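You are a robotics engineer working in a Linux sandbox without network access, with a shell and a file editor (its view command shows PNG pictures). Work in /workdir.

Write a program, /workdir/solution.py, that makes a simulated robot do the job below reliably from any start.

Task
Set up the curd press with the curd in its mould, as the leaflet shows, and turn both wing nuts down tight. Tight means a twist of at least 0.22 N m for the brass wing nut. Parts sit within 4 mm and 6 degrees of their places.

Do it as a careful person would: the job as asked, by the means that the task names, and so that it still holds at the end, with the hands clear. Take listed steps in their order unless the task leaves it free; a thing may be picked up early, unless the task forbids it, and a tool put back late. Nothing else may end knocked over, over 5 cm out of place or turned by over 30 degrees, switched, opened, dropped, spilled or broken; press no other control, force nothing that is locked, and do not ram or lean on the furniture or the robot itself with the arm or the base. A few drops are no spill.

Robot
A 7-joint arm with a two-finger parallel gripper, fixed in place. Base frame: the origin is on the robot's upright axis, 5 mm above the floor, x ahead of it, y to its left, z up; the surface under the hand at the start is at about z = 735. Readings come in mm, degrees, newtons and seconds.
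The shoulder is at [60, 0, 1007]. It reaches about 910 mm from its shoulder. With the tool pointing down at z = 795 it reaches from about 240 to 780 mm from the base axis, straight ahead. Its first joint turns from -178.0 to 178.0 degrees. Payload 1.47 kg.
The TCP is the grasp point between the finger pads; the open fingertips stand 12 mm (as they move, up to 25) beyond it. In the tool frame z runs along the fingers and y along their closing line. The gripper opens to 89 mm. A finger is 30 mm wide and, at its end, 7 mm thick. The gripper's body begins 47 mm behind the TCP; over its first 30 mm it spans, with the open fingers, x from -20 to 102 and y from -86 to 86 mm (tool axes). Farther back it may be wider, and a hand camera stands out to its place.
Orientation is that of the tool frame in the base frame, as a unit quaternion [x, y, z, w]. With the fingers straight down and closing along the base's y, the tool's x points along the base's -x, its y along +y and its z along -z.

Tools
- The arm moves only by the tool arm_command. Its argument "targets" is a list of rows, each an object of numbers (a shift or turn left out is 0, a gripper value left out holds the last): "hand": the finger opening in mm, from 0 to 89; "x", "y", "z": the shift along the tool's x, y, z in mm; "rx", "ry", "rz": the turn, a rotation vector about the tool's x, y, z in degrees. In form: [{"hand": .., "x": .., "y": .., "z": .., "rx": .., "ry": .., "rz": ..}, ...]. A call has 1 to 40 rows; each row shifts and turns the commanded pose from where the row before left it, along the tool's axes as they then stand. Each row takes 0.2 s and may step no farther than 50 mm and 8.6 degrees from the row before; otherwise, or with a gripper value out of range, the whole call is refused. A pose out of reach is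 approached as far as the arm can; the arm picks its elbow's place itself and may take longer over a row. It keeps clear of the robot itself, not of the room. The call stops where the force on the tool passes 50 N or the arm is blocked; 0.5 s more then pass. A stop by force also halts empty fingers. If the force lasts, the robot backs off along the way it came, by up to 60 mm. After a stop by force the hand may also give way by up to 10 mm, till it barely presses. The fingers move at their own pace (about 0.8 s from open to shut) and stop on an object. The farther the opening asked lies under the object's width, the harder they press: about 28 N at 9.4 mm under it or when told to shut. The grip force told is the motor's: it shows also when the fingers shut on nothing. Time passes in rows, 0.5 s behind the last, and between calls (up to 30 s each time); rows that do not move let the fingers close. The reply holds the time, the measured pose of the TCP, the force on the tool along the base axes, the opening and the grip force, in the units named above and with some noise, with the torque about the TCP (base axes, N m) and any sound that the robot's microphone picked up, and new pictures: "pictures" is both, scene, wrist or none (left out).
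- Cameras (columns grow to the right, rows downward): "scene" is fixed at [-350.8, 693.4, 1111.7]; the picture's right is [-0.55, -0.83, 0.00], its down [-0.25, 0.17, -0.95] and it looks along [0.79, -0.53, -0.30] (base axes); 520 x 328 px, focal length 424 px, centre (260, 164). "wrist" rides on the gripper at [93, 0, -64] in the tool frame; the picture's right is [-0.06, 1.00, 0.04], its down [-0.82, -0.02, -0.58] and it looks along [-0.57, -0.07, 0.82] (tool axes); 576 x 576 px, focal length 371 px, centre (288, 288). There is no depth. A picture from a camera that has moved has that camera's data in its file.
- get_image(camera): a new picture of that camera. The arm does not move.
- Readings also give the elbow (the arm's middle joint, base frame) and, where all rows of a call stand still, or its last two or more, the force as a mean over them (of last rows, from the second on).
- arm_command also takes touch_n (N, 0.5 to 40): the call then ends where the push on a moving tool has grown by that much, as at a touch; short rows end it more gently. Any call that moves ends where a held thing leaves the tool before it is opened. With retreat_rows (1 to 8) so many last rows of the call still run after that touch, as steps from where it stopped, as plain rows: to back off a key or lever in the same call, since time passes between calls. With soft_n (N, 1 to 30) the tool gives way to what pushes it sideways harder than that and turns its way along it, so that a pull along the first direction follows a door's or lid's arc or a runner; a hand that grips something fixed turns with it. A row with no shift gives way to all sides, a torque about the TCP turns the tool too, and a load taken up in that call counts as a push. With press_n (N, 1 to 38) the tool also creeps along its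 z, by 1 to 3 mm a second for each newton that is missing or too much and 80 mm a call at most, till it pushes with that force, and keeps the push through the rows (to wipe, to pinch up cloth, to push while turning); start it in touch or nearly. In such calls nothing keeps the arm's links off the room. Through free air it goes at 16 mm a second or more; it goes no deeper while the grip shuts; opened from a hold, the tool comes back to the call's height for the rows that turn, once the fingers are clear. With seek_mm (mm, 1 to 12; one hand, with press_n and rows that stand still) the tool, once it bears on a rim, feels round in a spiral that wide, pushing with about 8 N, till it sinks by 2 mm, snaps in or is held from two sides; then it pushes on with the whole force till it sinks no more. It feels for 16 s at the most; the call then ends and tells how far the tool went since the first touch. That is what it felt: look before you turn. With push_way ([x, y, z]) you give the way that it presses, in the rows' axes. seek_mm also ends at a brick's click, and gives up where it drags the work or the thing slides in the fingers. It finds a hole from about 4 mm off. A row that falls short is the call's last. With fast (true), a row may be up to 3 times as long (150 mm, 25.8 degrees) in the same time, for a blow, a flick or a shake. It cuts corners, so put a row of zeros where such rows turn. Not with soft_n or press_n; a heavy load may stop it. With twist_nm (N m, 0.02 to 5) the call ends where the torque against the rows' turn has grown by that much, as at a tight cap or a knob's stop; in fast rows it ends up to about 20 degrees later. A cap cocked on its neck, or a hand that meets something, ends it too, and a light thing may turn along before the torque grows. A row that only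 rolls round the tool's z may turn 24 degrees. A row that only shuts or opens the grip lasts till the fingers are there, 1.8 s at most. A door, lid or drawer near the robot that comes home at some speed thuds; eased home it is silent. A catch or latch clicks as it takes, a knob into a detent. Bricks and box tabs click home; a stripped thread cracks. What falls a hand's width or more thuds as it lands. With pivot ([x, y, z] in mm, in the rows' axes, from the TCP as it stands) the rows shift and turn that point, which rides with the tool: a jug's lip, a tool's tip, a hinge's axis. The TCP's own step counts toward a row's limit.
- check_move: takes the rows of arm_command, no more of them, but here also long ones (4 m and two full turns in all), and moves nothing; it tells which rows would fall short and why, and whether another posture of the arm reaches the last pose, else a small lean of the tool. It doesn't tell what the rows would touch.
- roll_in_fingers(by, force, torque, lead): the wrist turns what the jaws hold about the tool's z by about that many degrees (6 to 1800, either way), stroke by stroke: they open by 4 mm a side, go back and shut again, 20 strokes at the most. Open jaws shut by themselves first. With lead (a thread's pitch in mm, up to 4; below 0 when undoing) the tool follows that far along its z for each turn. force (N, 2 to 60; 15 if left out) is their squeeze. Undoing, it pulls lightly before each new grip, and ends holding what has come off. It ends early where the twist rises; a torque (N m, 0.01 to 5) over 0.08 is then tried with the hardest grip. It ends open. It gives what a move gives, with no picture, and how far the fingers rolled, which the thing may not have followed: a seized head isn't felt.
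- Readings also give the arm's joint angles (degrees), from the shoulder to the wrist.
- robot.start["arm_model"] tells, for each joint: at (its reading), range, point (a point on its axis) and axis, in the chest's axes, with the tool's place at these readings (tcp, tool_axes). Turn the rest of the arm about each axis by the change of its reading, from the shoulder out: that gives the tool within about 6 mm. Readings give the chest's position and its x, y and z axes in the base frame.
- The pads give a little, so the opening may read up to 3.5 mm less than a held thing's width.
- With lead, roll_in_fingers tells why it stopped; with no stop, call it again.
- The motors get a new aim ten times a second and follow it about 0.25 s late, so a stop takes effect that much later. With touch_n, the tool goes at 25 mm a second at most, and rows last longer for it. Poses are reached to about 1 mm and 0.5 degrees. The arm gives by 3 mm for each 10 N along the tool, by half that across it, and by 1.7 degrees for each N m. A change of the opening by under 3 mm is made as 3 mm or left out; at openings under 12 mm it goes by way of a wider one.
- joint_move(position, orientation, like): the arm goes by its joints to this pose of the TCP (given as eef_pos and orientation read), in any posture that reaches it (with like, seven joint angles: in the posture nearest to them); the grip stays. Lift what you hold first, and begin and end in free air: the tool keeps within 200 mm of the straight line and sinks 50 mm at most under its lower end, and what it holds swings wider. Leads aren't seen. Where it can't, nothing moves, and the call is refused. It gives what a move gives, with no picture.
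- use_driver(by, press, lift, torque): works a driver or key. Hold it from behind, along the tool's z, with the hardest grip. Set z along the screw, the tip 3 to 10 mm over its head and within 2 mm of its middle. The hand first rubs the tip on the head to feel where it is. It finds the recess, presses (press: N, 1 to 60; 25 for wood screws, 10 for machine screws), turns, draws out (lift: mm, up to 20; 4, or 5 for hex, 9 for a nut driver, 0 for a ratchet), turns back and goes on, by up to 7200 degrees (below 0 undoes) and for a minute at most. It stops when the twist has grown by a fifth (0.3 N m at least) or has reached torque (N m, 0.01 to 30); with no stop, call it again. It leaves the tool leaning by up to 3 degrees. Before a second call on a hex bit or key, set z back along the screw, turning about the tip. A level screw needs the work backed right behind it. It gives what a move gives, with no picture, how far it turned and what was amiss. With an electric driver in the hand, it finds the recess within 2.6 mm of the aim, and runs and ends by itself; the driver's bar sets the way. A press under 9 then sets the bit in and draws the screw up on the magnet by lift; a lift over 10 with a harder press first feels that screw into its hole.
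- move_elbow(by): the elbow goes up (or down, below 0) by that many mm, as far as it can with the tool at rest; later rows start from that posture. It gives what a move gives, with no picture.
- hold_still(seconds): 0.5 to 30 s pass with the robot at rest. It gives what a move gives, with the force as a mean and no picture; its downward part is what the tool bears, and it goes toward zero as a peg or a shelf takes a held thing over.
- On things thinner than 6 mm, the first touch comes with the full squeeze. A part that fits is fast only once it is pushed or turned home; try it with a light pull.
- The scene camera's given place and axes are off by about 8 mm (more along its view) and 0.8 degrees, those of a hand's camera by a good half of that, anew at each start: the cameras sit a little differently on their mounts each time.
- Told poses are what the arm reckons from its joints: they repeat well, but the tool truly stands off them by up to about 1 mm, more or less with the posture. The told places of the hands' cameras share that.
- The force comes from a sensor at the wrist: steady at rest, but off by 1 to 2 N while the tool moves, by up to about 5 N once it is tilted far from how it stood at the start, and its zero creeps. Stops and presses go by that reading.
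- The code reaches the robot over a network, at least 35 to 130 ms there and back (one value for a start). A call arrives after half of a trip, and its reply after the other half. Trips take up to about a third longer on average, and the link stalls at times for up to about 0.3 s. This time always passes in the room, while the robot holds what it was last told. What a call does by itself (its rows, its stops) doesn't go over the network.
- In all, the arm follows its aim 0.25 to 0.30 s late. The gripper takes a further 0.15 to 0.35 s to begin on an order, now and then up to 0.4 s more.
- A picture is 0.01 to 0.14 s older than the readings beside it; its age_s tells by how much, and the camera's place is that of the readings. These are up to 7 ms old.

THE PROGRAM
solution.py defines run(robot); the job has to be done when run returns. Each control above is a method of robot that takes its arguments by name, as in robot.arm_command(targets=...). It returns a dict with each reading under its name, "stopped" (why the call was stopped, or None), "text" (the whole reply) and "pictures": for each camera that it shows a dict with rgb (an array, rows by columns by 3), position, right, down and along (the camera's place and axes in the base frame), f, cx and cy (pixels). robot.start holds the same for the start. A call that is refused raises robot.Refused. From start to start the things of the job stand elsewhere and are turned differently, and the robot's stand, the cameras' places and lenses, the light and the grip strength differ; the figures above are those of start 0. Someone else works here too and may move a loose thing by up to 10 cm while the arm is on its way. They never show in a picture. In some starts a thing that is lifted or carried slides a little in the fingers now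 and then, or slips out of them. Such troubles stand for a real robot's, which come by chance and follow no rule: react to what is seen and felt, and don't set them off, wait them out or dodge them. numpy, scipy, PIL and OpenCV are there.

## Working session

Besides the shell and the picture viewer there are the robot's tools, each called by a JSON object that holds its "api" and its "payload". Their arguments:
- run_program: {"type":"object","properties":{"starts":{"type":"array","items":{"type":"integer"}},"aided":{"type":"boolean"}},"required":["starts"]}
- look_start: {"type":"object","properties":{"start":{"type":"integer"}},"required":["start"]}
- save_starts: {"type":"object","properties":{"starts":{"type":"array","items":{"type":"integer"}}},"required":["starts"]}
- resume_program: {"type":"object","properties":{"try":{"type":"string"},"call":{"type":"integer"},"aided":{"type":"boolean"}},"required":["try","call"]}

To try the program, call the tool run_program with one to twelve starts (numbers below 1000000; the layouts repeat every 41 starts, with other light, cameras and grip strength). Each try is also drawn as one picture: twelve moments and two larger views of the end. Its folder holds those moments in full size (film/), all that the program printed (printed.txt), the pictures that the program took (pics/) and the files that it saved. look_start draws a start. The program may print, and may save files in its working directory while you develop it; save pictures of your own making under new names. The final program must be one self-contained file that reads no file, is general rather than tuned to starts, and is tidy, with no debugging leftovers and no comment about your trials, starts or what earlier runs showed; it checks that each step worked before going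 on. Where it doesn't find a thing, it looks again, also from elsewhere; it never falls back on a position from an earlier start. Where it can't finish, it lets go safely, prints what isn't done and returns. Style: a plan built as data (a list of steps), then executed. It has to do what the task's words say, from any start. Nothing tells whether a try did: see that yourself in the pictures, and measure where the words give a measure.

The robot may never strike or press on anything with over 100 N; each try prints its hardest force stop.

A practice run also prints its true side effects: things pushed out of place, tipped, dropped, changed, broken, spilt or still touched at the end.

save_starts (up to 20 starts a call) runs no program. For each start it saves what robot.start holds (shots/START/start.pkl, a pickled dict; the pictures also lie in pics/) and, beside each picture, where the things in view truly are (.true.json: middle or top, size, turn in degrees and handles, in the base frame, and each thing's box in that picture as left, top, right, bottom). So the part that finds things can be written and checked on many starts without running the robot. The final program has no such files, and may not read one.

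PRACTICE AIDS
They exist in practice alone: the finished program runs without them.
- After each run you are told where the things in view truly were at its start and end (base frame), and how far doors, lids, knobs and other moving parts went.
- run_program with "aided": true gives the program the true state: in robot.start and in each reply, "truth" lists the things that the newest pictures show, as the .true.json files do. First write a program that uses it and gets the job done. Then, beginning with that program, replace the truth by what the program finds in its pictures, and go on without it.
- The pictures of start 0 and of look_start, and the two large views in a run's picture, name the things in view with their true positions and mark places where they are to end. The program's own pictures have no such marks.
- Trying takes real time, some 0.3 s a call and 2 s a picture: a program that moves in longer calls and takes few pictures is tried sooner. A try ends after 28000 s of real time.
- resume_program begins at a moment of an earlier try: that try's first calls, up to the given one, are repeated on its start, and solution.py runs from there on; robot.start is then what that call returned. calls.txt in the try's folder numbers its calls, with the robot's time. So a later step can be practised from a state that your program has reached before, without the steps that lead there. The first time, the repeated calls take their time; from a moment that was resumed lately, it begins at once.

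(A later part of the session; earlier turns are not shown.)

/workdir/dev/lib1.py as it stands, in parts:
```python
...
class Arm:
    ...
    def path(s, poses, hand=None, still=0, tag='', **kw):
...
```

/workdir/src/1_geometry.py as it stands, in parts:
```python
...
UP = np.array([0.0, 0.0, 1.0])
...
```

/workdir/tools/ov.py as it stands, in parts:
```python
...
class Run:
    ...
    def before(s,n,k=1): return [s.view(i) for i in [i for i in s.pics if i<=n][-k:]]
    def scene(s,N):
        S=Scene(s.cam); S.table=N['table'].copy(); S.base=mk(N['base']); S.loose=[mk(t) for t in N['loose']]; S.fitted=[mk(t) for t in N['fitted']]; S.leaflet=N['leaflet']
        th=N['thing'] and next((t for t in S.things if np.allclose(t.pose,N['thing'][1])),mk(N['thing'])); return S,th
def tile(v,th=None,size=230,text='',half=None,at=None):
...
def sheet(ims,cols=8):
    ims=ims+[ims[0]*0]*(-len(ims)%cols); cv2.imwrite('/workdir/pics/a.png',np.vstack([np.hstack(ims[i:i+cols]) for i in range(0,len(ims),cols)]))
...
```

```bash
cd /workdir && cat src/6_planning.py src/2_kit.py
```

```text
# ---------------------------------------------------------------- planning

HOVER = 85.0  # how far over a grasp the hand stops to look
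HAND_BODY = [np.vstack([lattice((-25, 25), (-52, 52), (-47,)),
                        lattice((-37, 37), (-52, 52), (-90, -150))]),
             lattice((-55, -30), (-17, 17), (-125, -85)),
             np.vstack([lattice((78, 112), (-18, 18), (-80, -44)),
                        lattice((30, 45), (-18, 18), (-130, -100))]),
             np.vstack([circle(44, z, count=12) for z in (-150, -290)])]
LINKS = [(1, 3, 65), (3, 5, 50), (5, 6, 50)]  # from joint, to joint, radius


@lru_cache(maxsize=None)
def hand_solids(gap):
    knuckles = lattice((-15, 15), np.array([-1, 1]) * (50 + 0.42 * gap), (-63, -44))
    return finger_solids(gap) + [knuckles] + HAND_BODY


class Space:
    """The room that the arm has among the obstacles, with its fingers opened so far."""

    def __init__(self, linkage, scene, gap, load=(), without=()):
        self.linkage, self.level, self.obstacles = linkage, scene.level, scene.obstacles(without)
        solids = hand_solids(round(gap)) + list(load)
        planes = [np.unique(ConvexHull(solid).equations.round(3), axis=0) for solid in solids]
        self.planes, self.firsts = np.vstack(planes), np.cumsum([0, *map(len, planes[:-1])])
        self.body = np.vstack(hand_solids(round(gap))[-5:])
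        self.corners = np.vstack(solids)

    def round_hand(self, tool):
        """The distance from the hand to the nearest obstacle."""
        local = apply(inverse(tool), self.obstacles)
        local = local[(abs(local - (0, 0, -110)) < (170, 170, 240)).all(axis=1)]
        heights = local @ self.planes[:, :3].T + self.planes[:, 3]
        return np.maximum.reduceat(heights, self.firsts, axis=1).min(initial=1e3)

    def clearance(self, joints, reaching_down=False):
        """The same for the whole arm and the table. Fingers that reach down may near the table."""
        tool, points, _ = self.linkage.forward(joints)
        least = apply(tool, self.body if reaching_down else self.corners)[:, 2].min() - self.level
        least = min(least, self.round_hand(tool))
        for first, second, radius in LINKS:
            lowest, link = points[[first, second], 2].min() - radius, points[second] - points[first]
            offsets = self.obstacles[self.obstacles[:, 2] > lowest - 50] - points[first]
            offsets -= np.clip(offsets @ link / (link @ link), 0, 1)[:, None] * link
            least = min(least, lowest - self.level, norm(offsets).min(initial=1e3) - radius)
        return least

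    def along(self, postures):
        """The least clearance on a way that goes by the joints from posture to posture."""
        return min(self.clearance(joints) for start, end in zip(postures, postures[1:])
                   for joints in np.linspace(start, end, 2 + int(
                       (abs(end - start) / (2, 2, 4, 3, 5, 5, 10)).max())))

    def descent(self, pose, height, way=UP):
        """The least clearance on the way down to a pose, and how strained the arm is there."""
        postures = []
        for lift in np.linspace(0, height, 2 + int(height / 45)):
            postures.append(self.linkage.posture(raised(pose, lift, way)))
            if postures[-1] is None:
                return -np.inf, np.inf
        strain = (abs(postures[0][4]) / 8 + abs(postures[0][6]) / 40
                  + np.ptp(postures, axis=0)[4] / 2 + max(0, 50 - np.min(postures, axis=0)[3]) / 2)
        least = min(self.clearance(joints, True) for joints in postures)
        for lift in np.arange(7, height, 7) if 0 < least < 40 else ():
            least = min(least, self.round_hand(raised(pose, lift, way)))
        return least, strain

    def over(self, pose, height):
        """A pose this high above the table over the given one, or as near to that as is in reach.

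        It keeps the lean, unless the forearm would have to roll far for it.
        """
        inward = -direction(self.linkage.bearing(origin(pose)))
        attitudes = (pose, hand_pose(azimuth(pose[:3, 1]) + 90))
        for pull, attitude in itertools.product(range(0, 300, 30), attitudes):
            waypoint = moved_to(attitude, np.r_[pose[:2, 3], self.level + height] + pull * inward)
            joints = self.linkage.posture(waypoint)
            if joints is not None and abs(joints[4]) < 35:
                return waypoint
        return None

    def detour(self, start, end):
        """The posture, about halfway between two, by way of which there is the most room."""
        halfways = [(start + end) / 2 + (swing, nod, 0, 0, 0, 0, 0)
                    for swing in (0, -6, 6) for nod in (0, -8)]
        return max(halfways, key=lambda halfway: self.along([start, halfway, end]))

    def ways(self, start, joints, goal):
        """Lists of postures that lead to a goal: ever higher ones, then the same with detours."""
        posture = self.linkage.posture
        halfway = self.linkage.forward((joints + posture(goal)) / 2)[0]
        halfway = posture(moved_to(halfway, origin(start + goal) / 2 + 15 * UP))
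        for bent, height in itertools.product((False, True), (0, 200, 290, 370, 450)):
            stops = [self.over(end, height) for end in (start, goal)
                     if end[2, 3] < self.level + height - 10]
            way = [joints]
            for end in (posture(stop) for stop in stops + [goal] if stop is not None):
                way += [self.detour(way[-1], end), end] if bent else [end]
            yield way
            if len(way) == 2 and halfway is not None and norm(origin(goal - start)) < 300:
                yield [joints, halfway, way[-1]]

    def route(self, start, joints, goal):
        """The postures on the plainest clear way to a goal."""
        end = self.linkage.posture(goal)
        if end is None:
            raise Trouble("a place is out of reach")
        enough = min(30, self.clearance(joints) - 3, self.clearance(end) - 3)
        best, best_clearance = None, min(5, enough)
        for way in self.ways(start, joints, goal):
            clearance = self.along(way)
            if clearance >= enough:
                return way
            if clearance > best_clearance:
                best, best_clearance = way, clearance
        if best is None:
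            raise Trouble("the arm has no clear way")
        return best


@dataclass(eq=False)
class Grasp:
    grip: Grip
    pose: np.ndarray
    opening: float
    square: bool  # the fingers lie along the part's axis, so that it can be fitted
    cost: float
    slanting: bool = False  # the hand comes along its fingers, under something, not from above

    @property
    def way(self):
        return -self.pose[:3, 2] if self.slanting else UP

    @property
    def hover(self):
        return raised(self.pose, HOVER, self.way)


def grasps(thing):
    """All the ways to put the fingers round a thing, whatever stands near it."""
    scale, foot, fallen = thing.scale, thing.foot, round(tilt(thing.pose) / 90)
    for grip in GRIPS[thing.shape]:
        width, opening = grip.width * scale, min(89, grip.width * scale + grip.room)
        tip = tip_reach(width)
        tips = lattice((-15, 15), (-opening / 2 - 7, opening / 2 + 7), (tip,))
        for heading in grip.headings:
            frame = (thing.pose @ shift(grip.along * scale, 0, grip.height * scale)
                     @ hand_pose(heading) @ shift(y=grip.aside * scale) @ turn(x=grip.cant))
            if abs(frame[2, 1]) > 0.2:
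                continue
            contacts = apply(frame, [(0, -width / 2, 0), (0, width / 2, 0)])
            cants = (0, -10, 10, -16, 16) if thing.shape.period else (0,)
            offsets = sorted({0, -grip.offset, grip.offset})
            pitches = [pitch for pitch in range(-grip.pitch, grip.pitch + 1, 5)
                       if tilt(frame @ turn(y=pitch)) > 115]
            for pitch, cant, offset in itertools.product(pitches, cants, offsets):
                pose = frame @ turn(y=pitch) @ turn(x=cant) @ shift(x=offset)
                lean = 180 - tilt(pose)
                if lean > 61:
                    continue
                rights_it = abs(pitch) <= (60, 30, 120)[fallen] and abs(grip.cant) < 45
                pose = pose @ shift(z=grip.depth + min(abs(pitch), 30) / 10 - tip)
                if rights_it or grip.floor:  # the fingers must clear the table once it stands
                    sunk = grip.floor * scale - apply(inverse(thing.pose) @ pose, tips)[:, 2].min()
                    pose = shift(*max(0, sunk + 1) * thing.pose[:3, 2]) @ pose
                pose = raised(pose, max(0, foot + 2 - apply(pose, tips)[:, 2].min()))
                on_pads = apply(inverse(pose), contacts)
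                bite = tip + abs(cant) / 2.5 - on_pads[:, 2].max()
                if abs(on_pads[:, 0]).max() > 12 or bite < 0.5:
                    continue
                square = (grip is GRIPS[thing.shape][0] and pitch == cant == offset == 0
                          and tilt(thing.pose) < 3)
                cost = 0 if square else lean / 2 + 100 * (max(fallen, 1) + (not rights_it))
                cost += 2 * abs(cant) + 3 * abs(offset)
                cost += 30 * (abs(grip.cant) > 45) + 200 * (bite < 2.5)
                yield Grasp(grip, pose, opening, square, cost)


def crowding(clearance):
    return np.interp(clearance, (2, 6, 12, 30), (120, 40, 12, 0), left=np.inf)


def best_grasp(linkage, scene, thing):
    """The grasp that brings the thing nearest to being fitted, with the most room; or None."""
    best, spaces = None, {}
    for grasp in sorted(grasps(thing), key=lambda grasp: grasp.cost):
        if best and grasp.cost >= best.cost:
            break
        if grasp.grip not in spaces:
            spaces[grasp.grip] = Space(linkage, scene, grasp.opening, without=[thing])
        space = spaces[grasp.grip]
        if space.round_hand(grasp.pose) < 2:
            continue
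        clearance, strain = space.descent(grasp.pose, HOVER)
        if -np.inf < clearance < 4 and tilt(grasp.pose) < 165:
            grasp.slanting = True
            clearance, strain = space.descent(grasp.pose, HOVER, grasp.way)
        grasp.cost += crowding(clearance) + strain + 80 * sum(
            abs((grasp.pose - pose) * (30, 30, 30, 1)).max() < 6 for pose in scene.missed)
        if grasp.cost < (best.cost if best else np.inf):
            best = grasp
    return best


def free_places(linkage, scene, radius, near):
    """Places on the table for a thing of that radius, each with its merit, the best first.

    A good place is roomy, handy for the arm, far from the table's edges and not far to go.
    """
    room = cKDTree(scene.obstacles()[:, :2]).query(scene.places[:, :2])[0]
    room = np.minimum(room, scene.bareness + 10) - radius
    to_edges = TABLE.points.max(axis=0) - abs(apply(inverse(scene.table), scene.places))
    merit = (np.minimum(room, 80) + np.minimum(to_edges[:, :2].min(axis=1), 200) / 3
             - np.maximum(abs(linkage.distance(scene.places) - 500) - 40, 0) / 4
             - norm(scene.places - near) / 25)
    merit[room < 15] = -np.inf
    places = []
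    while len(places) < 6 and merit.max() > -np.inf:
        place = np.r_[scene.places[merit.argmax(), :2], scene.level]
        places.append((place, merit.max()))
        merit[norm(scene.places - place) < 60] = -np.inf
    return places


def best_rest(linkage, scene, held, lay, opening):
    """Where to set down a thing that lay at some pose: upright, or as near to that as may be."""
    space, attitude = Space(linkage, scene, opening, held.solids), moved_to(lay, 0)
    restings = [np.eye(4), attitude]
    if tilt(attitude) > 135:
        restings.append(attitude @ inverse(held.pose) @ turn(y=-90) @ held.pose)
    best, best_cost = None, np.inf
    for place, merit in free_places(linkage, scene, held.shape.points[:, 1].max(), origin(lay)):
        for resting, quarter in itertools.product(restings, (0, 90, -90, 45, -45, 150)):
            closing = azimuth((resting @ inverse(held.pose))[:3, 1])
            thing = Thing(held.shape, turn(z=linkage.bearing(place) - 90 + quarter - closing)
                          @ resting, held.scale)
            thing.pose = shift(*place - (*thing.middle[:2], thing.foot)) @ thing.pose
            if cKDTree(scene.places[scene.bareness < 20]).query(thing.points)[0].min() < 15:
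                continue
            clearance, strain = space.descent(thing.pose @ inverse(held.pose), HOVER)
            cost = crowding(clearance - 5) + strain - merit
            if cost + (100 if tilt(resting) > 45 else 0) < best_cost:
                grasp = best_grasp(linkage, scene, thing)
                if grasp and cost + grasp.cost < best_cost:
                    best, best_cost = thing, cost + grasp.cost
    if best is None:
        raise Trouble(f"there is no room to set the {held.shape.name} down")
    return best


def best_delivery(linkage, scene, held, seat, height, opening, roll=0):
    """The tool's pose, with the most room, that brings a held thing down onto its seat.

    From there the hand can roll on by the given angle.
    """
    space = Space(linkage, scene, opening, without=scene.fitted)
    poses = [seat @ turn(z=-yaw) @ inverse(held.pose)
             for yaw in range(0, 360, 180 if held.shape is BAR else 10)]
    descents = [space.descent(pose, height) for pose in poses]
    costs = [crowding(clearance) + strain for clearance, strain in descents]
    costs = np.max([np.roll(costs, -step) for step in range(1 + roll // 10)], axis=0)
    if costs.min() == np.inf:
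        raise Trouble(f"the hand can't bring the {held.shape.name} to its place")
    return poses[costs.argmin()]
# ---------------------------------------------------------------- the kit
# Nominal sizes, each from the middle of the part's underside. The kit's scale is measured.

NOMINAL_TABLE_Z, SLATE_TOP, LEAFLET_ASPECT = 735.0, 6.0, 0.8
ROD_X, ROD_TOP, BASE_TOP = 85.0, 203.0, 40.0
PERCHES = (40, 55, 80, 108)  # heights at which a fallen part may come to rest on the press
AROUND = (160, 120)  # and how far from its middle
THREAD_START, THREAD_PITCH = 192.0, 1.25
WING = [(7, 3), (19, 11), (22, 17), (22, 20.5), (19.5, 23), (16.5, 23), (7, 12.5)]


@dataclass(frozen=True, eq=False)
class Shape:
    name: str
    colour: str
    solids: list  # convex pieces, as points; together they make the outline
    rims: list = field(default_factory=list)  # circular edges that face up
    period: int = 0  # the turn about z after which it looks the same; 0 if it is round
    rests: tuple = (0,)  # the turns about x in which it can lie, the likeliest first
    skin: list = field(default_factory=list)  # points on it, where its corners lie far apart
    hollow: str = ""  # which of two like ends is open

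    @cached_property
    def points(self):
        return np.vstack(self.solids)


TABLE = Shape("table", "table", [lattice((-280, 280), (-530, 530), (0,))], period=180)
BASE = Shape("press base", "board",
             [np.vstack([lattice((-125, 125), (-85, 85), (3, 37)),
                         lattice((-123, 123), (-83, 83), (0, 40))])],
             [circle(3.3, ROD_TOP, x) for x in (-ROD_X, ROD_X)], 180,
             skin=[lattice(np.linspace(-125, 125, 26), np.linspace(-85, 85, 18), (BASE_TOP,))]
             + [circle(4, z, x, 4) for x in (-ROD_X, ROD_X) for z in np.arange(ROD_TOP, 40, -8)])
DISH = Shape("drip dish", "steel", [lathe((30, 0), (55, 21), (54.5, 22))])  # its wall mirrors
MOULD = Shape("mould", "white", [lathe((32.5, 0), (33.5, 1), (33.5, 66))],
              rests=(0, 90), skin=[circle(33.5, z) for z in (24, 38, 52)], hollow="top")
CURD = Shape("curd", "cream", [lathe((26, 0), (28.3, 5), (29, 21), (28.3, 37), (26, 42))],
             rests=(0, 90))
FOLLOWER = Shape("follower", "blue", [lathe((28.3, 0), (29.3, 1), (29.3, 11), (28.3, 12)),
                                      lathe((11, 12), (11, 35), (9, 38))], rests=(0, 127, 90))
BLOCK = Shape("pusher block", "wood", [lathe((21.5, 0), (21.5, 44.5), (20, 46))],
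              rests=(0, 90), hollow="bottom")
BAR = Shape("pressure bar", "wood", [lattice((-112, 112), (-18, 18), (0, 18))],
            [circle(5, 18, x) for x in (-ROD_X, ROD_X)], 180,
            skin=[lattice(np.linspace(-112, 112, 29), (-18, 0, 18), (0, 18))])
SPACER = Shape("spacer", "black", [lathe((10.3, 0), (11, 1), (11, 17), (10.3, 18))], rests=(0, 90))
NUT = Shape("wing nut", "brass",
            [lathe((8.5, 0), (7.7, 13))]
            + [np.array([(side * x, y, z) for x, z in WING for y in (-1.7, 1.7)])
               for side in (-1, 1)], period=180, rests=(90, 121, 0))
LOOSE_PARTS = [BAR, DISH, MOULD, CURD, FOLLOWER, BLOCK, NUT, NUT, SPACER, SPACER]  # largest first


@dataclass(frozen=True)
class Grip:
    """A way to hold a part. The fingers may pitch about their closing line."""
    width: float
    height: float  # of the point between the pads, on the part's axis
    depth: float  # how far the fingertips pass that point
    room: float  # how much wider the fingers open
    headings: tuple = tuple(range(0, 360, 15))
    pitch: int = 180  # how far they may pitch off the part's axis
    floor: float = 0.0  # the fingers have to stay above this height
    aside: float = 0.0  # how far off the axis the point lies, along the closing line
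    along: float = 0.0  # and how far along the part's x
    cant: float = 0.0  # of the closing line
    slack: float = 0.0  # how much narrower it may turn out
    offset: float = 0.0  # how far off the pads' middle it may be held where room is short


def end_grips(width, height, cant=90, slack=0):
    """The grips that close along a part's axis, for one that lies on its side."""
    return [Grip(width, height, 9, 14, (0, 180)[:1 + (cant < 90)], cant=side * cant, offset=11,
                 slack=slack) for side in (1, -1)]


RIM = Grip(5.2, 15, 6, 12, pitch=0, aside=51.9, cant=9)
HUB = Grip(16.8, 9, 5, 18, (0, 180), offset=8)
WING_TIPS = Grip(43.3, 18.5, 9, 13, (90, 270), offset=8)
# The first grip of each part is the one for fitting it; the others only move it.
GRIPS = {
    DISH: [RIM],
    MOULD: [Grip(66.8, 54, 7, 20), *end_grips(66, 33)],
    CURD: [Grip(58, 27, 8, 20, slack=7), *end_grips(42, 21, slack=7)],
    FOLLOWER: [Grip(22, 28, 7, 20, pitch=90, floor=12), Grip(58.5, 8, 6, 16, offset=8)],
    BLOCK: [Grip(42.8, 34, 8, 18), *end_grips(46, 23), *end_grips(56, 23, 72, slack=10)],
    BAR: [Grip(36, 11, 8, 16, (0, 180), along=along) for along in (0, -35, 35)],
    SPACER: [Grip(22, 11, 7, 14, offset=8), Grip(22, 16.5, 6, 14), *end_grips(18, 9),
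             *end_grips(23, 9, 70, slack=5)],
    NUT: [HUB, WING_TIPS, *end_grips(21.5, 10.7, slack=9), *end_grips(23.5, 8.6, 59, slack=11)],
}
```

```bash
cd /workdir && cat tools/s.sh tools/n.sh; cat tools/ov.py; cat dev/hook.py; ls runs/033_start11; tools/n.sh 033_start11 195 275 | cut -c1-170
```

```text
#!/bin/bash
# s.sh 016: troubles, nut events and outcome of every start of a run
for d in /workdir/runs/$1_start${2:-*}; do echo "## $(basename $d)"; awk '/^  #/{n=$1; next} /^==/||/^cpu/{next} /^N#/{ if ($2=="tight"||$2=="run") printf "%s %s %s %s; ", substr($1,2),$2,$3,$4; next} {print n, $0}' $d/log.txt | sed -E 's/(put on|put|the|wing) //g; s/The press is set up.*/DONE/' | cut -c1-230; done
#!/bin/bash
# n.sh 013_start0 [from to]: notes, or all lines between two call numbers
f=/workdir/runs/$1/log.txt
if [ -z "$2" ]; then grep -v '^  #' $f; else awk "/^  #$2 /{p=1} /^  #$(($3+1)) /{p=0} p" $f | sed -E "s/ t[0-9.]+ / /; s/'pictures': 'wrist'/P/; s/ \[-?[0-9]+(, -?[0-9]+){5}, (-?[0-9]+)\]/ j\2/; s/, /,/g; s/['{}]//g"; fi | sed -E 's/ +/ /g; s/\[ /[/g; s/ \]/]/g; s/(\.[0-9]{3})[0-9]+/\1/g; s/ yaw -?0.0//; s/ truetilt 0//; s/ tilt 0 s [0-9.]+//' | cut -c1-220
import sys,time,pickle; sys.path[:0]=['/workdir/tools','/workdir/dev']
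from common import load_run,glob,Rot
from main import *
import main
np.set_printoptions(precision=1,suppress=True,linewidth=200)
SH={s.name:s for s in [BASE]+LOOSE_PARTS}
TN={'press base':'curd press base','drip dish':'steel drip dish','mould':'white mould','curd':'round curd','follower':'blue follower disc','pusher block':'wooden pusher block','pressure bar':'pressure bar','spacer':'black spacer','wing nut':'brass wing nut'}
def err(th,tr):
    ts=[t for t in tr or [] if t['name']==TN[th.shape.name]]
    if not ts: return np.full(4,np.nan)
    t=min(ts,key=lambda t:norm(th.middle-t['centre'])); e=th.middle-t['centre']; e[2]=th.foot-t['foot_top_z'][0]
    return np.r_[e,wrap(2*(azimuth(th.pose[:3,0])-t['yaw']))/2*bool(th.shape.period)]
mk=lambda t:t and Thing(SH[t[0]],t[1].copy(),t[2])
class Run:
    def __init__(s,name):
        d='/workdir/runs/'+name; s.name=name; s.calls=load_run(d); s.notes=[]; f=open(d+'/notes.pkl','rb')
        while True:
            try: s.notes.append(pickle.load(f))
            except EOFError: break
        s.cam=Camera(*s.notes[-1]['cam']) if s.notes else Camera()
        s.pics=[i for i,c in enumerate(s.calls) if 'wrist' in c[2]['pictures']]
    def view(s,i):
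        r=s.calls[i][2]; T=shift(*r['eef_pos']); T[:3,:3]=Rot.from_quat(r['orientation']).as_matrix()
        v=View(s.cam,r['pictures']['wrist'],T,r['finger_gap']); v.truth=r.get('truth'); v.n=i; return v
    def before(s,n,k=1): return [s.view(i) for i in [i for i in s.pics if i<=n][-k:]]
    def scene(s,N):
        S=Scene(s.cam); S.table=N['table'].copy(); S.base=mk(N['base']); S.loose=[mk(t) for t in N['loose']]; S.fitted=[mk(t) for t in N['fitted']]; S.leaflet=N['leaflet']
        th=N['thing'] and next((t for t in S.things if np.allclose(t.pose,N['thing'][1])),mk(N['thing'])); return S,th
def tile(v,th=None,size=230,text='',half=None,at=None):
    if th is None: c,h,pts=np.array([288,288]),288,[]
    else:
        pts=v.project(np.vstack([outline(v,th.solids,6)[0]]+[apply(th.pose,r*th.scale) for r in th.shape.rims]))
        q=np.clip(pts,0,576); c=((q.min(0)+q.max(0))/2).astype(int); h=int(np.ptp(q,axis=0).max()*.6)+8
    if at is not None: c=np.clip(v.project(at).astype(int),0,576)
    h=half or h
    im=cv2.resize(np.pad(v.rgb[...,::-1],((h,h),(h,h),(0,0)))[c[1]:c[1]+2*h,c[0]:c[0]+2*h],(size,size),interpolation=cv2.INTER_CUBIC if size>2*h else cv2.INTER_AREA)
    for u in pts: cv2.circle(im,tuple(int(x) for x in np.round((u-c+h+.5)*size/2/h-.5)),1 if size>300 else 0,(0,0,255),-1)
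    im=im[::-1,::-1].copy(); cv2.putText(im,f'{v.n} {text}',(2,12),0,.42,(0,255,255)); return im
def sheet(ims,cols=8):
    ims=ims+[ims[0]*0]*(-len(ims)%cols); cv2.imwrite('/workdir/pics/a.png',np.vstack([np.hstack(ims[i:i+cols]) for i in range(0,len(ims),cols)]))
if __name__=='__main__':
    import re
    ims=[]
    for name in sys.argv[1].split(','):
        R=Run(name)
        for N in R.notes:
            if re.search(sys.argv[2],f"#{N['n']} {N['text']} {(N['thing'] or N['held'] or [''])[0]}"):
                for v in R.before(N['n'],int(sys.argv[3]) if N['thing'] else 1):
                    th=mk(N['thing'] or N['held'])
                    if th and not N['thing']: th.pose=v.tool@th.pose
                    ims.append(tile(v,th,int(sys.argv[4]),N['text'][:12]))
    sheet(ims,min(len(ims),1800//int(sys.argv[4])))


# ---- development hook (not part of the final program)
import pickle as _pk, time as _tm, traceback as _tb
_log = open('log.txt', 'w')
def print(*a):
    _log.write(' '.join(str(x) for x in a) + '\n'); _log.flush()
class _Rec:
    def __init__(s, r):
        s._r = r; s.start = r.start; s.Refused = r.Refused; s._n = 0; s._f = open('rec.pkl', 'wb'); s._put('start', {}, r.start); s.truth = r.start.get('truth')
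    def _put(s, name, kw, rep):
        d = dict(rep); d['pictures'] = {c: {k: (v if k != 'rgb' else int(v.astype(np.int64).sum())) for k, v in p.items()} for c, p in rep.get('pictures', {}).items()}
        _pk.dump((name, kw, d), s._f); s._f.flush()
    def __getattr__(s, name):
        f = getattr(s._r, name)
        def call(**kw):
            try: rep = f(**kw)
            except s.Refused as e:
                print(f'REFUSED {name}', np.array(kw.get('position', 0)), np.array(kw.get('like', 0)).round(), e); raise
            s._n += 1; s._put(name, kw, rep); s.truth = rep.get('truth')
            if 'eef_pos' in rep:
                o = {k: v for k, v in kw.items() if k not in ('targets', 'position', 'orientation', 'like')}
                x = {k: v for k, v in rep.items() if 'sound' in k or 'heard' in k or 'went' in k}
                print(f"  #{s._n} {name[0]} t{rep['time']}", rep['eef_pos'], 'F', rep.get('mean force', rep['force']), 'Tz', rep['wrist_torque'][2], 'gap', rep['finger_gap'], rep['finger_force'], [int(j) for j in rep['joint angles']], o or '', (rep['stopped'] or '').split(';')[0].replace('the force on the tool changed by as much as was asked', 'TOUCH'), x or '')
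            return rep
        return call
_TN={'press base':'curd press base','drip dish':'steel drip dish','mould':'white mould','curd':'round curd','follower':'blue follower disc','pusher block':'wooden pusher block','pressure bar':'pressure bar','spacer':'black spacer','wing nut':'brass wing nut'}
np.set_printoptions(precision=1,suppress=True,linewidth=200)
_notes=open('notes.pkl','wb')
def _err(r,th):
    ts=[t for t in (r.truth or []) if t['name']==_TN[th.shape.name]]
    if not ts: return ''
    t=min(ts,key=lambda t:norm(th.middle-t['centre'])); e=th.middle-t['centre']; e[2]=th.foot-t['foot_top_z'][0]
    return f"ERR {e} yaw {wrap(2*(azimuth(th.pose[:3,0])-t['yaw']))/2*bool(th.shape.period):.1f} truetilt {t['tilt']}"
def note(h,text,thing=None):
    r=h.arm.robot; o=''
    if text.startswith('=='): return h.attempt or print(text)
    if thing: o=f"{thing.shape.name} {thing.middle} foot {thing.foot-h.scene.level:.1f} tilt {tilt(thing.pose):.0f} s {thing.scale:.3f} "+_err(r,thing)
    elif h.held:
        H=h.held; o='held '+_err(r,Thing(H.shape,h.arm.tool@H.pose,H.scale))
    print(f'N#{r._n}',text,o)
    f=lambda t:t and (t.shape.name,t.pose,t.scale); S=h.scene
    _pk.dump(dict(n=r._n,text=text,thing=f(thing),held=f(h.held),base=f(S.base),loose=[f(t) for t in S.loose],fitted=[f(t) for t in S.fitted],table=S.table,leaflet=S.leaflet,cam=(S.camera.correction,S.camera.table_tone)),_notes); _notes.flush()
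_run = run
def run(robot):
    try: _run(_Rec(robot))
    except Exception:
        print("CRASH", ' | '.join(l.strip() for l in _tb.format_exc().split('\n') if l.strip() and l.strip()[0] not in '~^' and not l.strip().startswith('File'))[-400:])
    print('cpu', _tm.process_time())
calls.txt
film
film.png
log.txt
notes.pkl
pics
printed.txt
rec.pkl
solution.py
 #195 j [387.2,401.1,1045.6] F [-0.1,-0.6,0.3] Tz 0.0 gap 88.9 0.1 j90 
 #196 a [387.2,401.1,1045.6] F [-0.04,-0.47,0.48] Tz -0.01 gap 88.9 0.0 j90 P 
 #197 j [387.1,401.2,1045.7] F [-0.2,-0.5,0.4] Tz 0.0 gap 88.9 0.0 j30 
 #198 a [387.1,401.3,1045.7] F [-0.15,-0.46,0.47] Tz 0.0 gap 88.9 0.1 j30 P 
 #199 j [386.8,401.3,1045.5] F [-0.3,-0.4,0.4] Tz 0.0 gap 88.9 0.1 j-29 
 #200 a [387.1,401.4,1045.5] F [-0.19,-0.45,0.59] Tz 0.0 gap 88.9 0.1 j-29 P 
 #201 j [386.8,401.2,1045.5] F [-0.2,-0.4,0.6] Tz 0.0 gap 88.9 0.1 j-89 
 #202 a [386.8,401.3,1045.5] F [-0.16,-0.48,0.54] Tz 0.0 gap 88.9 0.0 j-89 P 
 #203 j [387.0,401.4,1045.5] F [-0.1,-0.7,0.5] Tz 0.0 gap 88.9 0.1 j-149 
 #204 a [387.0,401.4,1045.4] F [-0.11,-0.58,0.57] Tz 0.0 gap 88.9 0.0 j-149 P 
N#204 base press base [387.1 401.4 764.7] foot -0.8 ERR [0.1 0.4 -0.3] yaw 0.3
 #205 a [387.0,401.4,1045.4] F [-0.11,-0.59,0.55] Tz 0.0 gap 88.9 0.1 j-149 
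 #206 j [371.9,395.4,1004.0] F [0.0,-0.3,0.6] Tz 0.0 gap 88.9 0.0 j0 
 #207 a [371.4,395.4,1004.0] F [-0.18,-0.33,0.51] Tz 0.0 gap 88.9 0.0 j0 P 
 #208 j [389.8,418.0,1004.1] F [-0.3,-0.2,0.8] Tz 0.0 gap 88.9 0.0 j121 
 #209 a [389.7,417.9,1004.1] F [-0.31,-0.31,0.68] Tz 0.0 gap 88.9 0.2 j121 P 
N#209 fitted off 7.2 match 0.091 follower [388.8 394.5 852.8] foot 88.2 ERR [-6.2 12.5 -21.2]
lay the follower on the curd: the follower isnt seen on its seat
 #210 a [389.6,417.7,1028.1] F [-0.3,-0.4,0.2] Tz -0.01 gap 88.9 0.0 j121 
 #211 a [389.7,417.8,1028.6] F [-0.16,-0.39,0.52] Tz 0.0 gap 88.9 0.1 j121 
 #212 j [387.4,400.8,1045.6] F [-0.1,-0.6,0.3] Tz 0.0 gap 88.9 0.1 j149 
 #213 a [387.5,401.0,1045.5] F [-0.19,-0.5,0.49] Tz 0.0 gap 88.9 0.0 j149 P 
 #214 j [387.0,401.2,1045.5] F [-0.1,-0.4,0.6] Tz 0.0 gap 88.9 0.0 j90 
 #215 a [387.1,401.1,1045.4] F [-0.14,-0.35,0.52] Tz 0.0 gap 88.9 0.1 j90 P 
 #216 j [386.7,401.5,1045.5] F [-0.4,-0.4,0.6] Tz 0.0 gap 88.9 0.1 j30 
 #217 a [386.8,401.5,1045.6] F [-0.28,-0.25,0.55] Tz 0.0 gap 88.9 0.1 j30 P 
 #218 j [387.6,401.4,1045.4] F [-0.2,-0.3,0.6] Tz 0.0 gap 88.9 0.1 j-29 
 #219 a [387.6,401.4,1045.4] F [-0.12,-0.38,0.54] Tz 0.0 gap 88.9 0.1 j-29 P 
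 #220 j [387.4,401.6,1045.5] F [0.0,-0.2,0.3] Tz 0.0 gap 88.9 0.1 j-89 
 #221 a [387.4,401.6,1045.5] F [-0.12,-0.36,0.39] Tz 0.0 gap 88.9 0.0 j-89 P 
 #222 j [387.1,401.8,1045.4] F [-0.2,-0.4,0.4] Tz 0.0 gap 88.9 0.0 j-149 
 #223 a [387.1,401.7,1045.4] F [-0.17,-0.37,0.4] Tz 0.0 gap 88.9 0.0 j-149 P 
N#223 base press base [387.2 401.4 764.7] foot -0.8 ERR [0.2 0.4 -0.3] yaw 0.3
 #224 a [387.1,401.7,1045.4] F [-0.17,-0.36,0.43] Tz 0.0 gap 88.9 0.1 j-149 
 #225 j [387.5,401.5,1045.2] F [-0.1,-0.2,0.4] Tz 0.01 gap 88.9 0.0 j149 
 #226 a [387.5,401.5,1045.2] F [-0.09,-0.37,0.42] Tz 0.01 gap 88.9 0.0 j149 P 
 #227 j [387.3,401.4,1045.2] F [0.2,-0.3,0.5] Tz 0.0 gap 88.9 0.0 j89 
 #228 a [387.3,401.5,1045.2] F [0.07,-0.38,0.59] Tz 0.0 gap 88.9 0.2 j89 P 
 #229 j [387.1,401.6,1045.2] F [0.0,-0.3,0.4] Tz 0.0 gap 88.9 0.2 j30 
 #230 a [387.2,401.4,1045.2] F [0.03,-0.23,0.4] Tz 0.0 gap 88.9 0.0 j30 P 
 #231 j [387.2,401.6,1045.2] F [0.2,-0.3,0.5] Tz 0.0 gap 88.9 0.0 j-29 
 #232 a [387.2,401.6,1045.4] F [0.01,-0.28,0.61] Tz 0.0 gap 88.9 0.0 j-29 P 
 #233 j [387.1,401.7,1045.2] F [0.1,-0.4,0.6] Tz 0.0 gap 88.9 0.0 j-89 
 #234 a [387.1,401.7,1045.3] F [0.05,-0.27,0.54] Tz 0.0 gap 88.9 0.0 j-89 P 
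 #235 j [387.3,401.6,1045.4] F [-0.1,-0.1,0.4] Tz 0.0 gap 88.9 0.0 j-149 
 #236 a [387.3,401.6,1045.5] F [-0.08,-0.11,0.52] Tz 0.0 gap 88.9 0.1 j-149 P 
 #237 j [394.8,431.3,1020.0] F [-0.1,-0.4,0.5] Tz 0.0 gap 88.9 0.0 j1 
 #238 a [395.0,430.8,1020.4] F [-0.11,-0.37,0.5] Tz 0.0 gap 88.9 0.0 j1 P 
 #239 j [358.1,393.5,1020.2] F [0.0,-0.3,0.6] Tz 0.0 gap 88.9 0.1 j-117 
 #240 a [358.2,393.6,1020.2] F [0.09,-0.26,0.55] Tz 0.0 gap 88.9 0.0 j-117 P 
 #241 j [408.6,379.8,1020.5] F [-0.3,-0.2,0.6] Tz 0.0 gap 88.9 0.2 j116 
 #242 a [408.5,379.9,1020.4] F [-0.12,-0.28,0.47] Tz 0.0 gap 88.9 0.0 j116 P 
 #243 a [408.5,379.9,1020.4] F [-0.11,-0.3,0.54] Tz 0.0 gap 74.9 0.0 j116 
 #244 j [391.8,366.6,999.9] F [-0.2,-0.2,0.5] Tz 0.0 gap 74.9 0.0 j-60 
 #245 a [391.8,366.6,999.8] F [-0.07,-0.34,0.58] Tz 0.0 gap 74.9 0.0 j-60 P 
 #246 j [391.9,367.1,1194.5] F [0.0,-0.6,0.2] Tz 0.0 gap 74.9 0.0 j-60 
 #247 j [399.8,373.5,1195.7] F [0.0,-0.3,0.6] Tz 0.0 gap 74.9 0.0 j110 
 #248 j [399.5,373.1,950.2] F [1.1,-0.6,-0.4] Tz 0.08 gap 74.9 0.0 j51 
 #249 a [399.5,373.3,950.4] F [1.12,-0.53,-0.14] Tz 0.12 gap 74.9 0.2 j51 P 
lay the follower on the curd: list index out of range
 #250 a [400.3,373.1,1029.1] F [0.9,-0.8,-0.3] Tz 0.05 gap 74.9 0.0 j60 
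 #251 a [399.5,373.1,1028.9] F [1.02,-0.46,-0.27] Tz 0.08 gap 88.9 0.0 j60 
 #252 j [387.3,401.6,1045.8] F [-0.1,-0.5,0.7] Tz 0.0 gap 88.9 0.0 j150 
 #253 a [387.4,401.3,1045.5] F [-0.14,-0.54,0.69] Tz 0.0 gap 88.9 0.0 j150 P 
 #254 j [387.7,401.1,1045.6] F [-0.1,-0.3,1.0] Tz -0.01 gap 88.9 0.1 j90 
 #255 a [387.3,401.4,1045.7] F [-0.08,-0.37,0.77] Tz 0.0 gap 88.9 0.1 j90 P 
 #256 j [387.0,401.9,1045.6] F [-0.1,-0.3,0.7] Tz 0.0 gap 88.9 0.1 j30 
 #257 a [387.0,401.9,1045.6] F [-0.14,-0.23,0.72] Tz 0.0 gap 88.9 0.0 j30 P 
 #258 j [387.5,401.2,1045.5] F [0.0,-0.2,0.6] Tz 0.0 gap 88.9 0.0 j-30 
 #259 a [387.2,401.2,1045.5] F [-0.02,-0.3,0.78] Tz 0.0 gap 88.9 0.1 j-29 P 
 #260 j [387.2,401.7,1045.5] F [0.0,-0.3,0.7] Tz 0.0 gap 88.9 0.0 j-89 
 #261 a [387.2,401.7,1045.3] F [0.05,-0.28,0.66] Tz 0.0 gap 88.9 0.2 j-89 P 
 #262 j [387.3,401.2,1045.3] F [0.0,-0.4,0.8] Tz 0.0 gap 88.9 0.1 j-149 
 #263 a [387.1,401.2,1045.1] F [-0.03,-0.43,0.77] Tz 0.0 gap 88.9 0.1 j-148 P 
N#263 base press base [386.9 401.5 764.7] foot -0.8 ERR [-0.1 0.5 -0.3] yaw 0.3
 #264 a [387.1,401.2,1045.2] F [-0.01,-0.42,0.77] Tz 0.0 gap 74.9 0.0 j-148 
 #265 j [391.9,365.7,999.3] F [0.0,-0.4,0.6] Tz 0.0 gap 74.9 0.1 j-60 
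 #266 a [391.8,366.0,999.5] F [-0.01,-0.4,0.84] Tz 0.0 gap 74.9 0.0 j-60 P 
 #267 j [392.2,365.7,1195.1] F [-0.1,-0.5,0.7] Tz 0.0 gap 74.9 0.0 j-61 
 #268 j [399.3,373.5,1195.3] F [0.1,-0.4,0.8] Tz 0.0 gap 74.9 0.2 j-69 
 #269 j [399.4,373.5,949.6] F [1.0,-0.4,-0.2] Tz 0.08 gap 74.9 0.0 j-129 
 #270 a [399.4,373.7,949.8] F [1.11,-0.48,-0.18] Tz 0.13 gap 74.9 0.0 j-129 P 
lay the follower on the curd: list index out of range
 #271 a [399.6,373.5,1028.9] F [1.1,-0.5,-0.2] Tz 0.08 gap 74.9 0.1 j-119 
 #272 a [399.5,373.6,1029.0] F [1.11,-0.52,-0.29] Tz 0.1 gap 88.9 0.0 j-119 
 #273 j [386.7,402.0,1045.6] F [0.0,-0.3,1.0] Tz -0.01 gap 88.9 0.1 j150 
 #274 a [387.0,401.8,1045.6] F [-0.15,-0.43,0.73] Tz 0.0 gap 88.9 0.0 j150 P 
 #275 j [386.8,401.8,1045.8] F [-0.2,-0.5,0.5] Tz 0.0 gap 88.9 0.0 j90 
```

```bash
cd /workdir && cat src/1_geometry.py | grep -n -A3 "def lies\|def tilt\|def raised\|def tip_reach\|def hand_pose"; tools/s.sh 033 | cut -c1-150; cat tools/t10.py; cat tools/build.sh
```

```text
61:def raised(pose, height, way=UP):
62-    return shift(*height * way) @ pose
63-
64-
--
89:def tilt(pose):
90-    """The angle between the pose's z and the upright."""
91-    return np.degrees(np.arctan2(norm(pose[:2, 2]), pose[2, 2]))
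92-
--
94:def lies(pose):
95-    """Whether the pose's z is nearer to level than to upright."""
96-    return 45 < tilt(pose) < 135
97-
## 033_start0
#51 DROP drip dish 46
#55 drip dish in ring: drip dish slipped out of fingers
#97 drip dish in ring: drip dish wasn't taken: it isn't where it was
#139 drip dish in ring: drip dish wasn't taken: it isn't where it was
#186 drip dish in ring: drip dish wasn't taken: fingers didn't get round it
#232 drip dish in ring: drip dish wasn't taken: fingers didn't get round it
#278 drip dish in ring: drip dish wasn't taken: fingers didn't shut on its width
#332 drip dish in ring: drip dish wasn't taken: it isn't where it was
#373 drip dish in ring: drip dish wasn't taken: it isn't where it was
#427 drip dish in ring: drip dish wasn't taken: it isn't where it was
#488 drip dish in ring: drip dish wasn't taken: fingers didn't shut on its width
#549 drip dish in ring: drip dish is nowhere to be seen
#619 drip dish in ring: drip dish wasn't taken: it isn't where it was
#622 Not done: drip dish in ring; stand mould in dish; curd in mould; lay follower on curd; set pusher block over knob; slide bar over rods; first spa
## 033_start11
#114 curd in mould: curd wasn't taken: fingers didn't get round it
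#186 DROP follower 19
#190 lay follower on curd: follower slipped out of fingers
#209 lay follower on curd: follower isn't seen on its seat
#249 lay follower on curd: list index out of range
#270 lay follower on curd: list index out of range
#292 lay follower on curd: list index out of range
#314 lay follower on curd: list index out of range
#335 lay follower on curd: list index out of range
#356 lay follower on curd: list index out of range
#376 lay follower on curd: list index out of range
#396 lay follower on curd: list index out of range
#417 lay follower on curd: list index out of range
#438 lay follower on curd: list index out of range
#441 Not done: lay follower on curd; set pusher block over knob; slide bar over rods; first spacer; second spacer; first nut; run first nut down; seco
## 033_start13
#140 DROP follower 87
#144 lay follower on curd: follower slipped out of fingers
#177 lay follower on curd: follower wasn't taken: fingers have no way to it
#210 lay follower on curd: follower wasn't taken: fingers have no way to it
#244 lay follower on curd: follower wasn't taken: fingers have no way to it
#277 lay follower on curd: follower wasn't taken: fingers have no way to it
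#311 lay follower on curd: follower wasn't taken: fingers have no way to it
#344 lay follower on curd: follower wasn't taken: fingers have no way to it
#378 lay follower on curd: follower wasn't taken: fingers have no way to it
#411 lay follower on curd: follower wasn't taken: fingers have no way to it
#445 lay follower on curd: follower wasn't taken: fingers have no way to it
#478 lay follower on curd: follower wasn't taken: fingers have no way to it
#519 lay follower on curd: follower wasn't taken: it isn't where it was
#522 Not done: lay follower on curd; set pusher block over knob; slide bar over rods; first spacer; second spacer; first nut; run first nut down; seco
## 033_start15
#52 DROP drip dish 93
#56 drip dish in ring: drip dish slipped out of fingers
#97 drip dish in ring: drip dish wasn't taken: fingers didn't get round it
#130 drip dish in ring: drip dish wasn't taken: fingers have no way to it
#170 drip dish in ring: drip dish wasn't taken: it isn't where it was
#205 drip dish in ring: drip dish wasn't taken: fingers have no way to it
#245 drip dish in ring: drip dish wasn't taken: it isn't where it was
#308 drip dish in ring: drip dish is nowhere to be seen
#348 drip dish in ring: drip dish wasn't taken: fingers have no way to it
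#401 drip dish in ring: drip dish wasn't taken: it isn't where it was
#462 drip dish in ring: drip dish is nowhere to be seen
#506 drip dish in ring: drip dish wasn't taken: fingers didn't get round it
#569 drip dish in ring: drip dish is nowhere to be seen
#572 Not done: drip dish in ring; stand mould in dish; curd in mould; lay follower on curd; set pusher block over knob; slide bar over rods; first spa
## 033_start7
#65 stand mould in dish: mould slipped out of fingers
#138 DROP curd 100
#142 curd in mould: curd slipped out of fingers
#276 set pusher block over knob: pusher block slipped out of fingers
#323 set pusher block over knob: pusher block wasn't taken: fingers have no way to it
#385 set pusher block over knob: pusher block is nowhere to be seen
#433 set pusher block over knob: pusher block wasn't taken: fingers have no way to it
#481 set pusher block over knob: pusher block wasn't taken: fingers have no way to it
#543 set pusher block over knob: pusher block is nowhere to be seen
#605 set pusher block over knob: pusher block is nowhere to be seen
#667 set pusher block over knob: pusher block is nowhere to be seen
#729 set pusher block over knob: pusher block is nowhere to be seen
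#791 set pusher block over knob: pusher block is nowhere to be seen
#853 set pusher block over knob: pusher block is nowhere to be seen
#915 set pusher block over knob: pusher block is nowhere to be seen
#918 Not done: set pusher block over knob; slide bar over rods; first spacer; second spacer; first nut; run first nut down; second nut; run second nut
## 033_start9
#47 DROP drip dish 109
#51 drip dish in ring: drip dish slipped out of fingers
#201 DROP follower 97
#205 lay follower on curd: follower slipped out of fingers
#266 lay follower on curd: follower is nowhere to be seen
#328 lay follower on curd: follower is nowhere to be seen
#390 lay follower on curd: follower is nowhere to be seen
#452 lay follower on curd: follower is nowhere to be seen
#514 lay follower on curd: follower is nowhere to be seen
#576 lay follower on curd: follower is nowhere to be seen
#638 lay follower on curd: follower is nowhere to be seen
#700 lay follower on curd: follower is nowhere to be seen
#762 lay follower on curd: follower is nowhere to be seen
#824 lay follower on curd: follower is nowhere to be seen
#886 lay follower on curd: follower is nowhere to be seen
#889 Not done: lay follower on curd; set pusher block over knob; slide bar over rods; first spacer; second spacer; first nut; run first nut down; seco
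# t10.py: find parts that lie on the press, from recorded views: "run:call:views:shape" ...
import sys; sys.path.insert(0,'/workdir/tools')
from ov import *
ims=[]
for a in sys.argv[1:]:
    name,n,k,sh=a.split(':'); R=Run(name); n=int(n); sh=eval(sh); S,_=R.scene([N for N in R.notes if N['n']<=n][-1]); vs=R.before(n,int(k))
    S.loose=[t for t in S.loose if t.foot<S.level+20]; t0=time.time()
    o=sorted([(S.match(t,[v for v in vs if v.shows(t.middle)]),t) for t,_ in S.on_press(sh,vs)],key=lambda o:-o[0]); dt=time.time()-t0
    f=lambda m,t:f"{m:.2f} {apply(inverse(S.base.pose),t.middle).astype(int)} t{tilt(t.pose):.0f}"
    if not o: print(a,'none'); continue
    b=o[0][1]; T=list({str(t['centre']):t for v in vs for t in v.truth or []}.values())
    print(a,'%.0fs'%dt,'|'.join(f(*x) for x in o[:3]),'err',err(b,T)[:3],'other',*[f(*x) for x in o if norm(x[1].middle-b.middle)>25][:1],'table %.2f'%max([S.match(t,vs)*.87**d for t,d in S.on_table(sh,vs)],default=0),flush=True)
    ims+=[tile(v,b,310) for v in sorted(vs,key=lambda v:-S.match(b,[v]))[:2]]
sheet(ims,6)
#!/bin/bash
# no argument: the final program (note() lines stripped); "dev": with the logging hook; other: an experiment
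cd /workdir; python3 - "$@" <<'P'
import glob,sys,re
s='\n\n'.join(open(f).read() for f in sorted(glob.glob('src/*.py')))
final=re.sub(r'(?m)^ *note\(.*\n','',s)
open('dev/main.py','w').write(final)
for a in sys.argv[1:]:
    if a!='dev': s+='\n\n'+open(a).read()
open('solution.py','w').write(s+open('dev/hook.py').read() if len(sys.argv)>1 else final)
P
```

```bash
cd /workdir && cat > /tmp/v.py <<'E'
import sys; sys.path.insert(0,'/workdir/tools')
from ov import *
ims=[]
for a in sys.argv[1:]:
    name,n,k=a.split(':'); R=Run(name); N=[N for N in R.notes if N['n']<=int(n)][-1]; S,_=R.scene(N)
    for v in R.before(int(n),int(k)):
        ims.append(tile(v,None,300,name[4:],half=170,at=S.base.middle+30*UP))
sheet(ims,6)
E
python3 /tmp/v.py 033_start11:242:6 033_start0:100:6 033_start15:100:6
```

```text
(no output)
```

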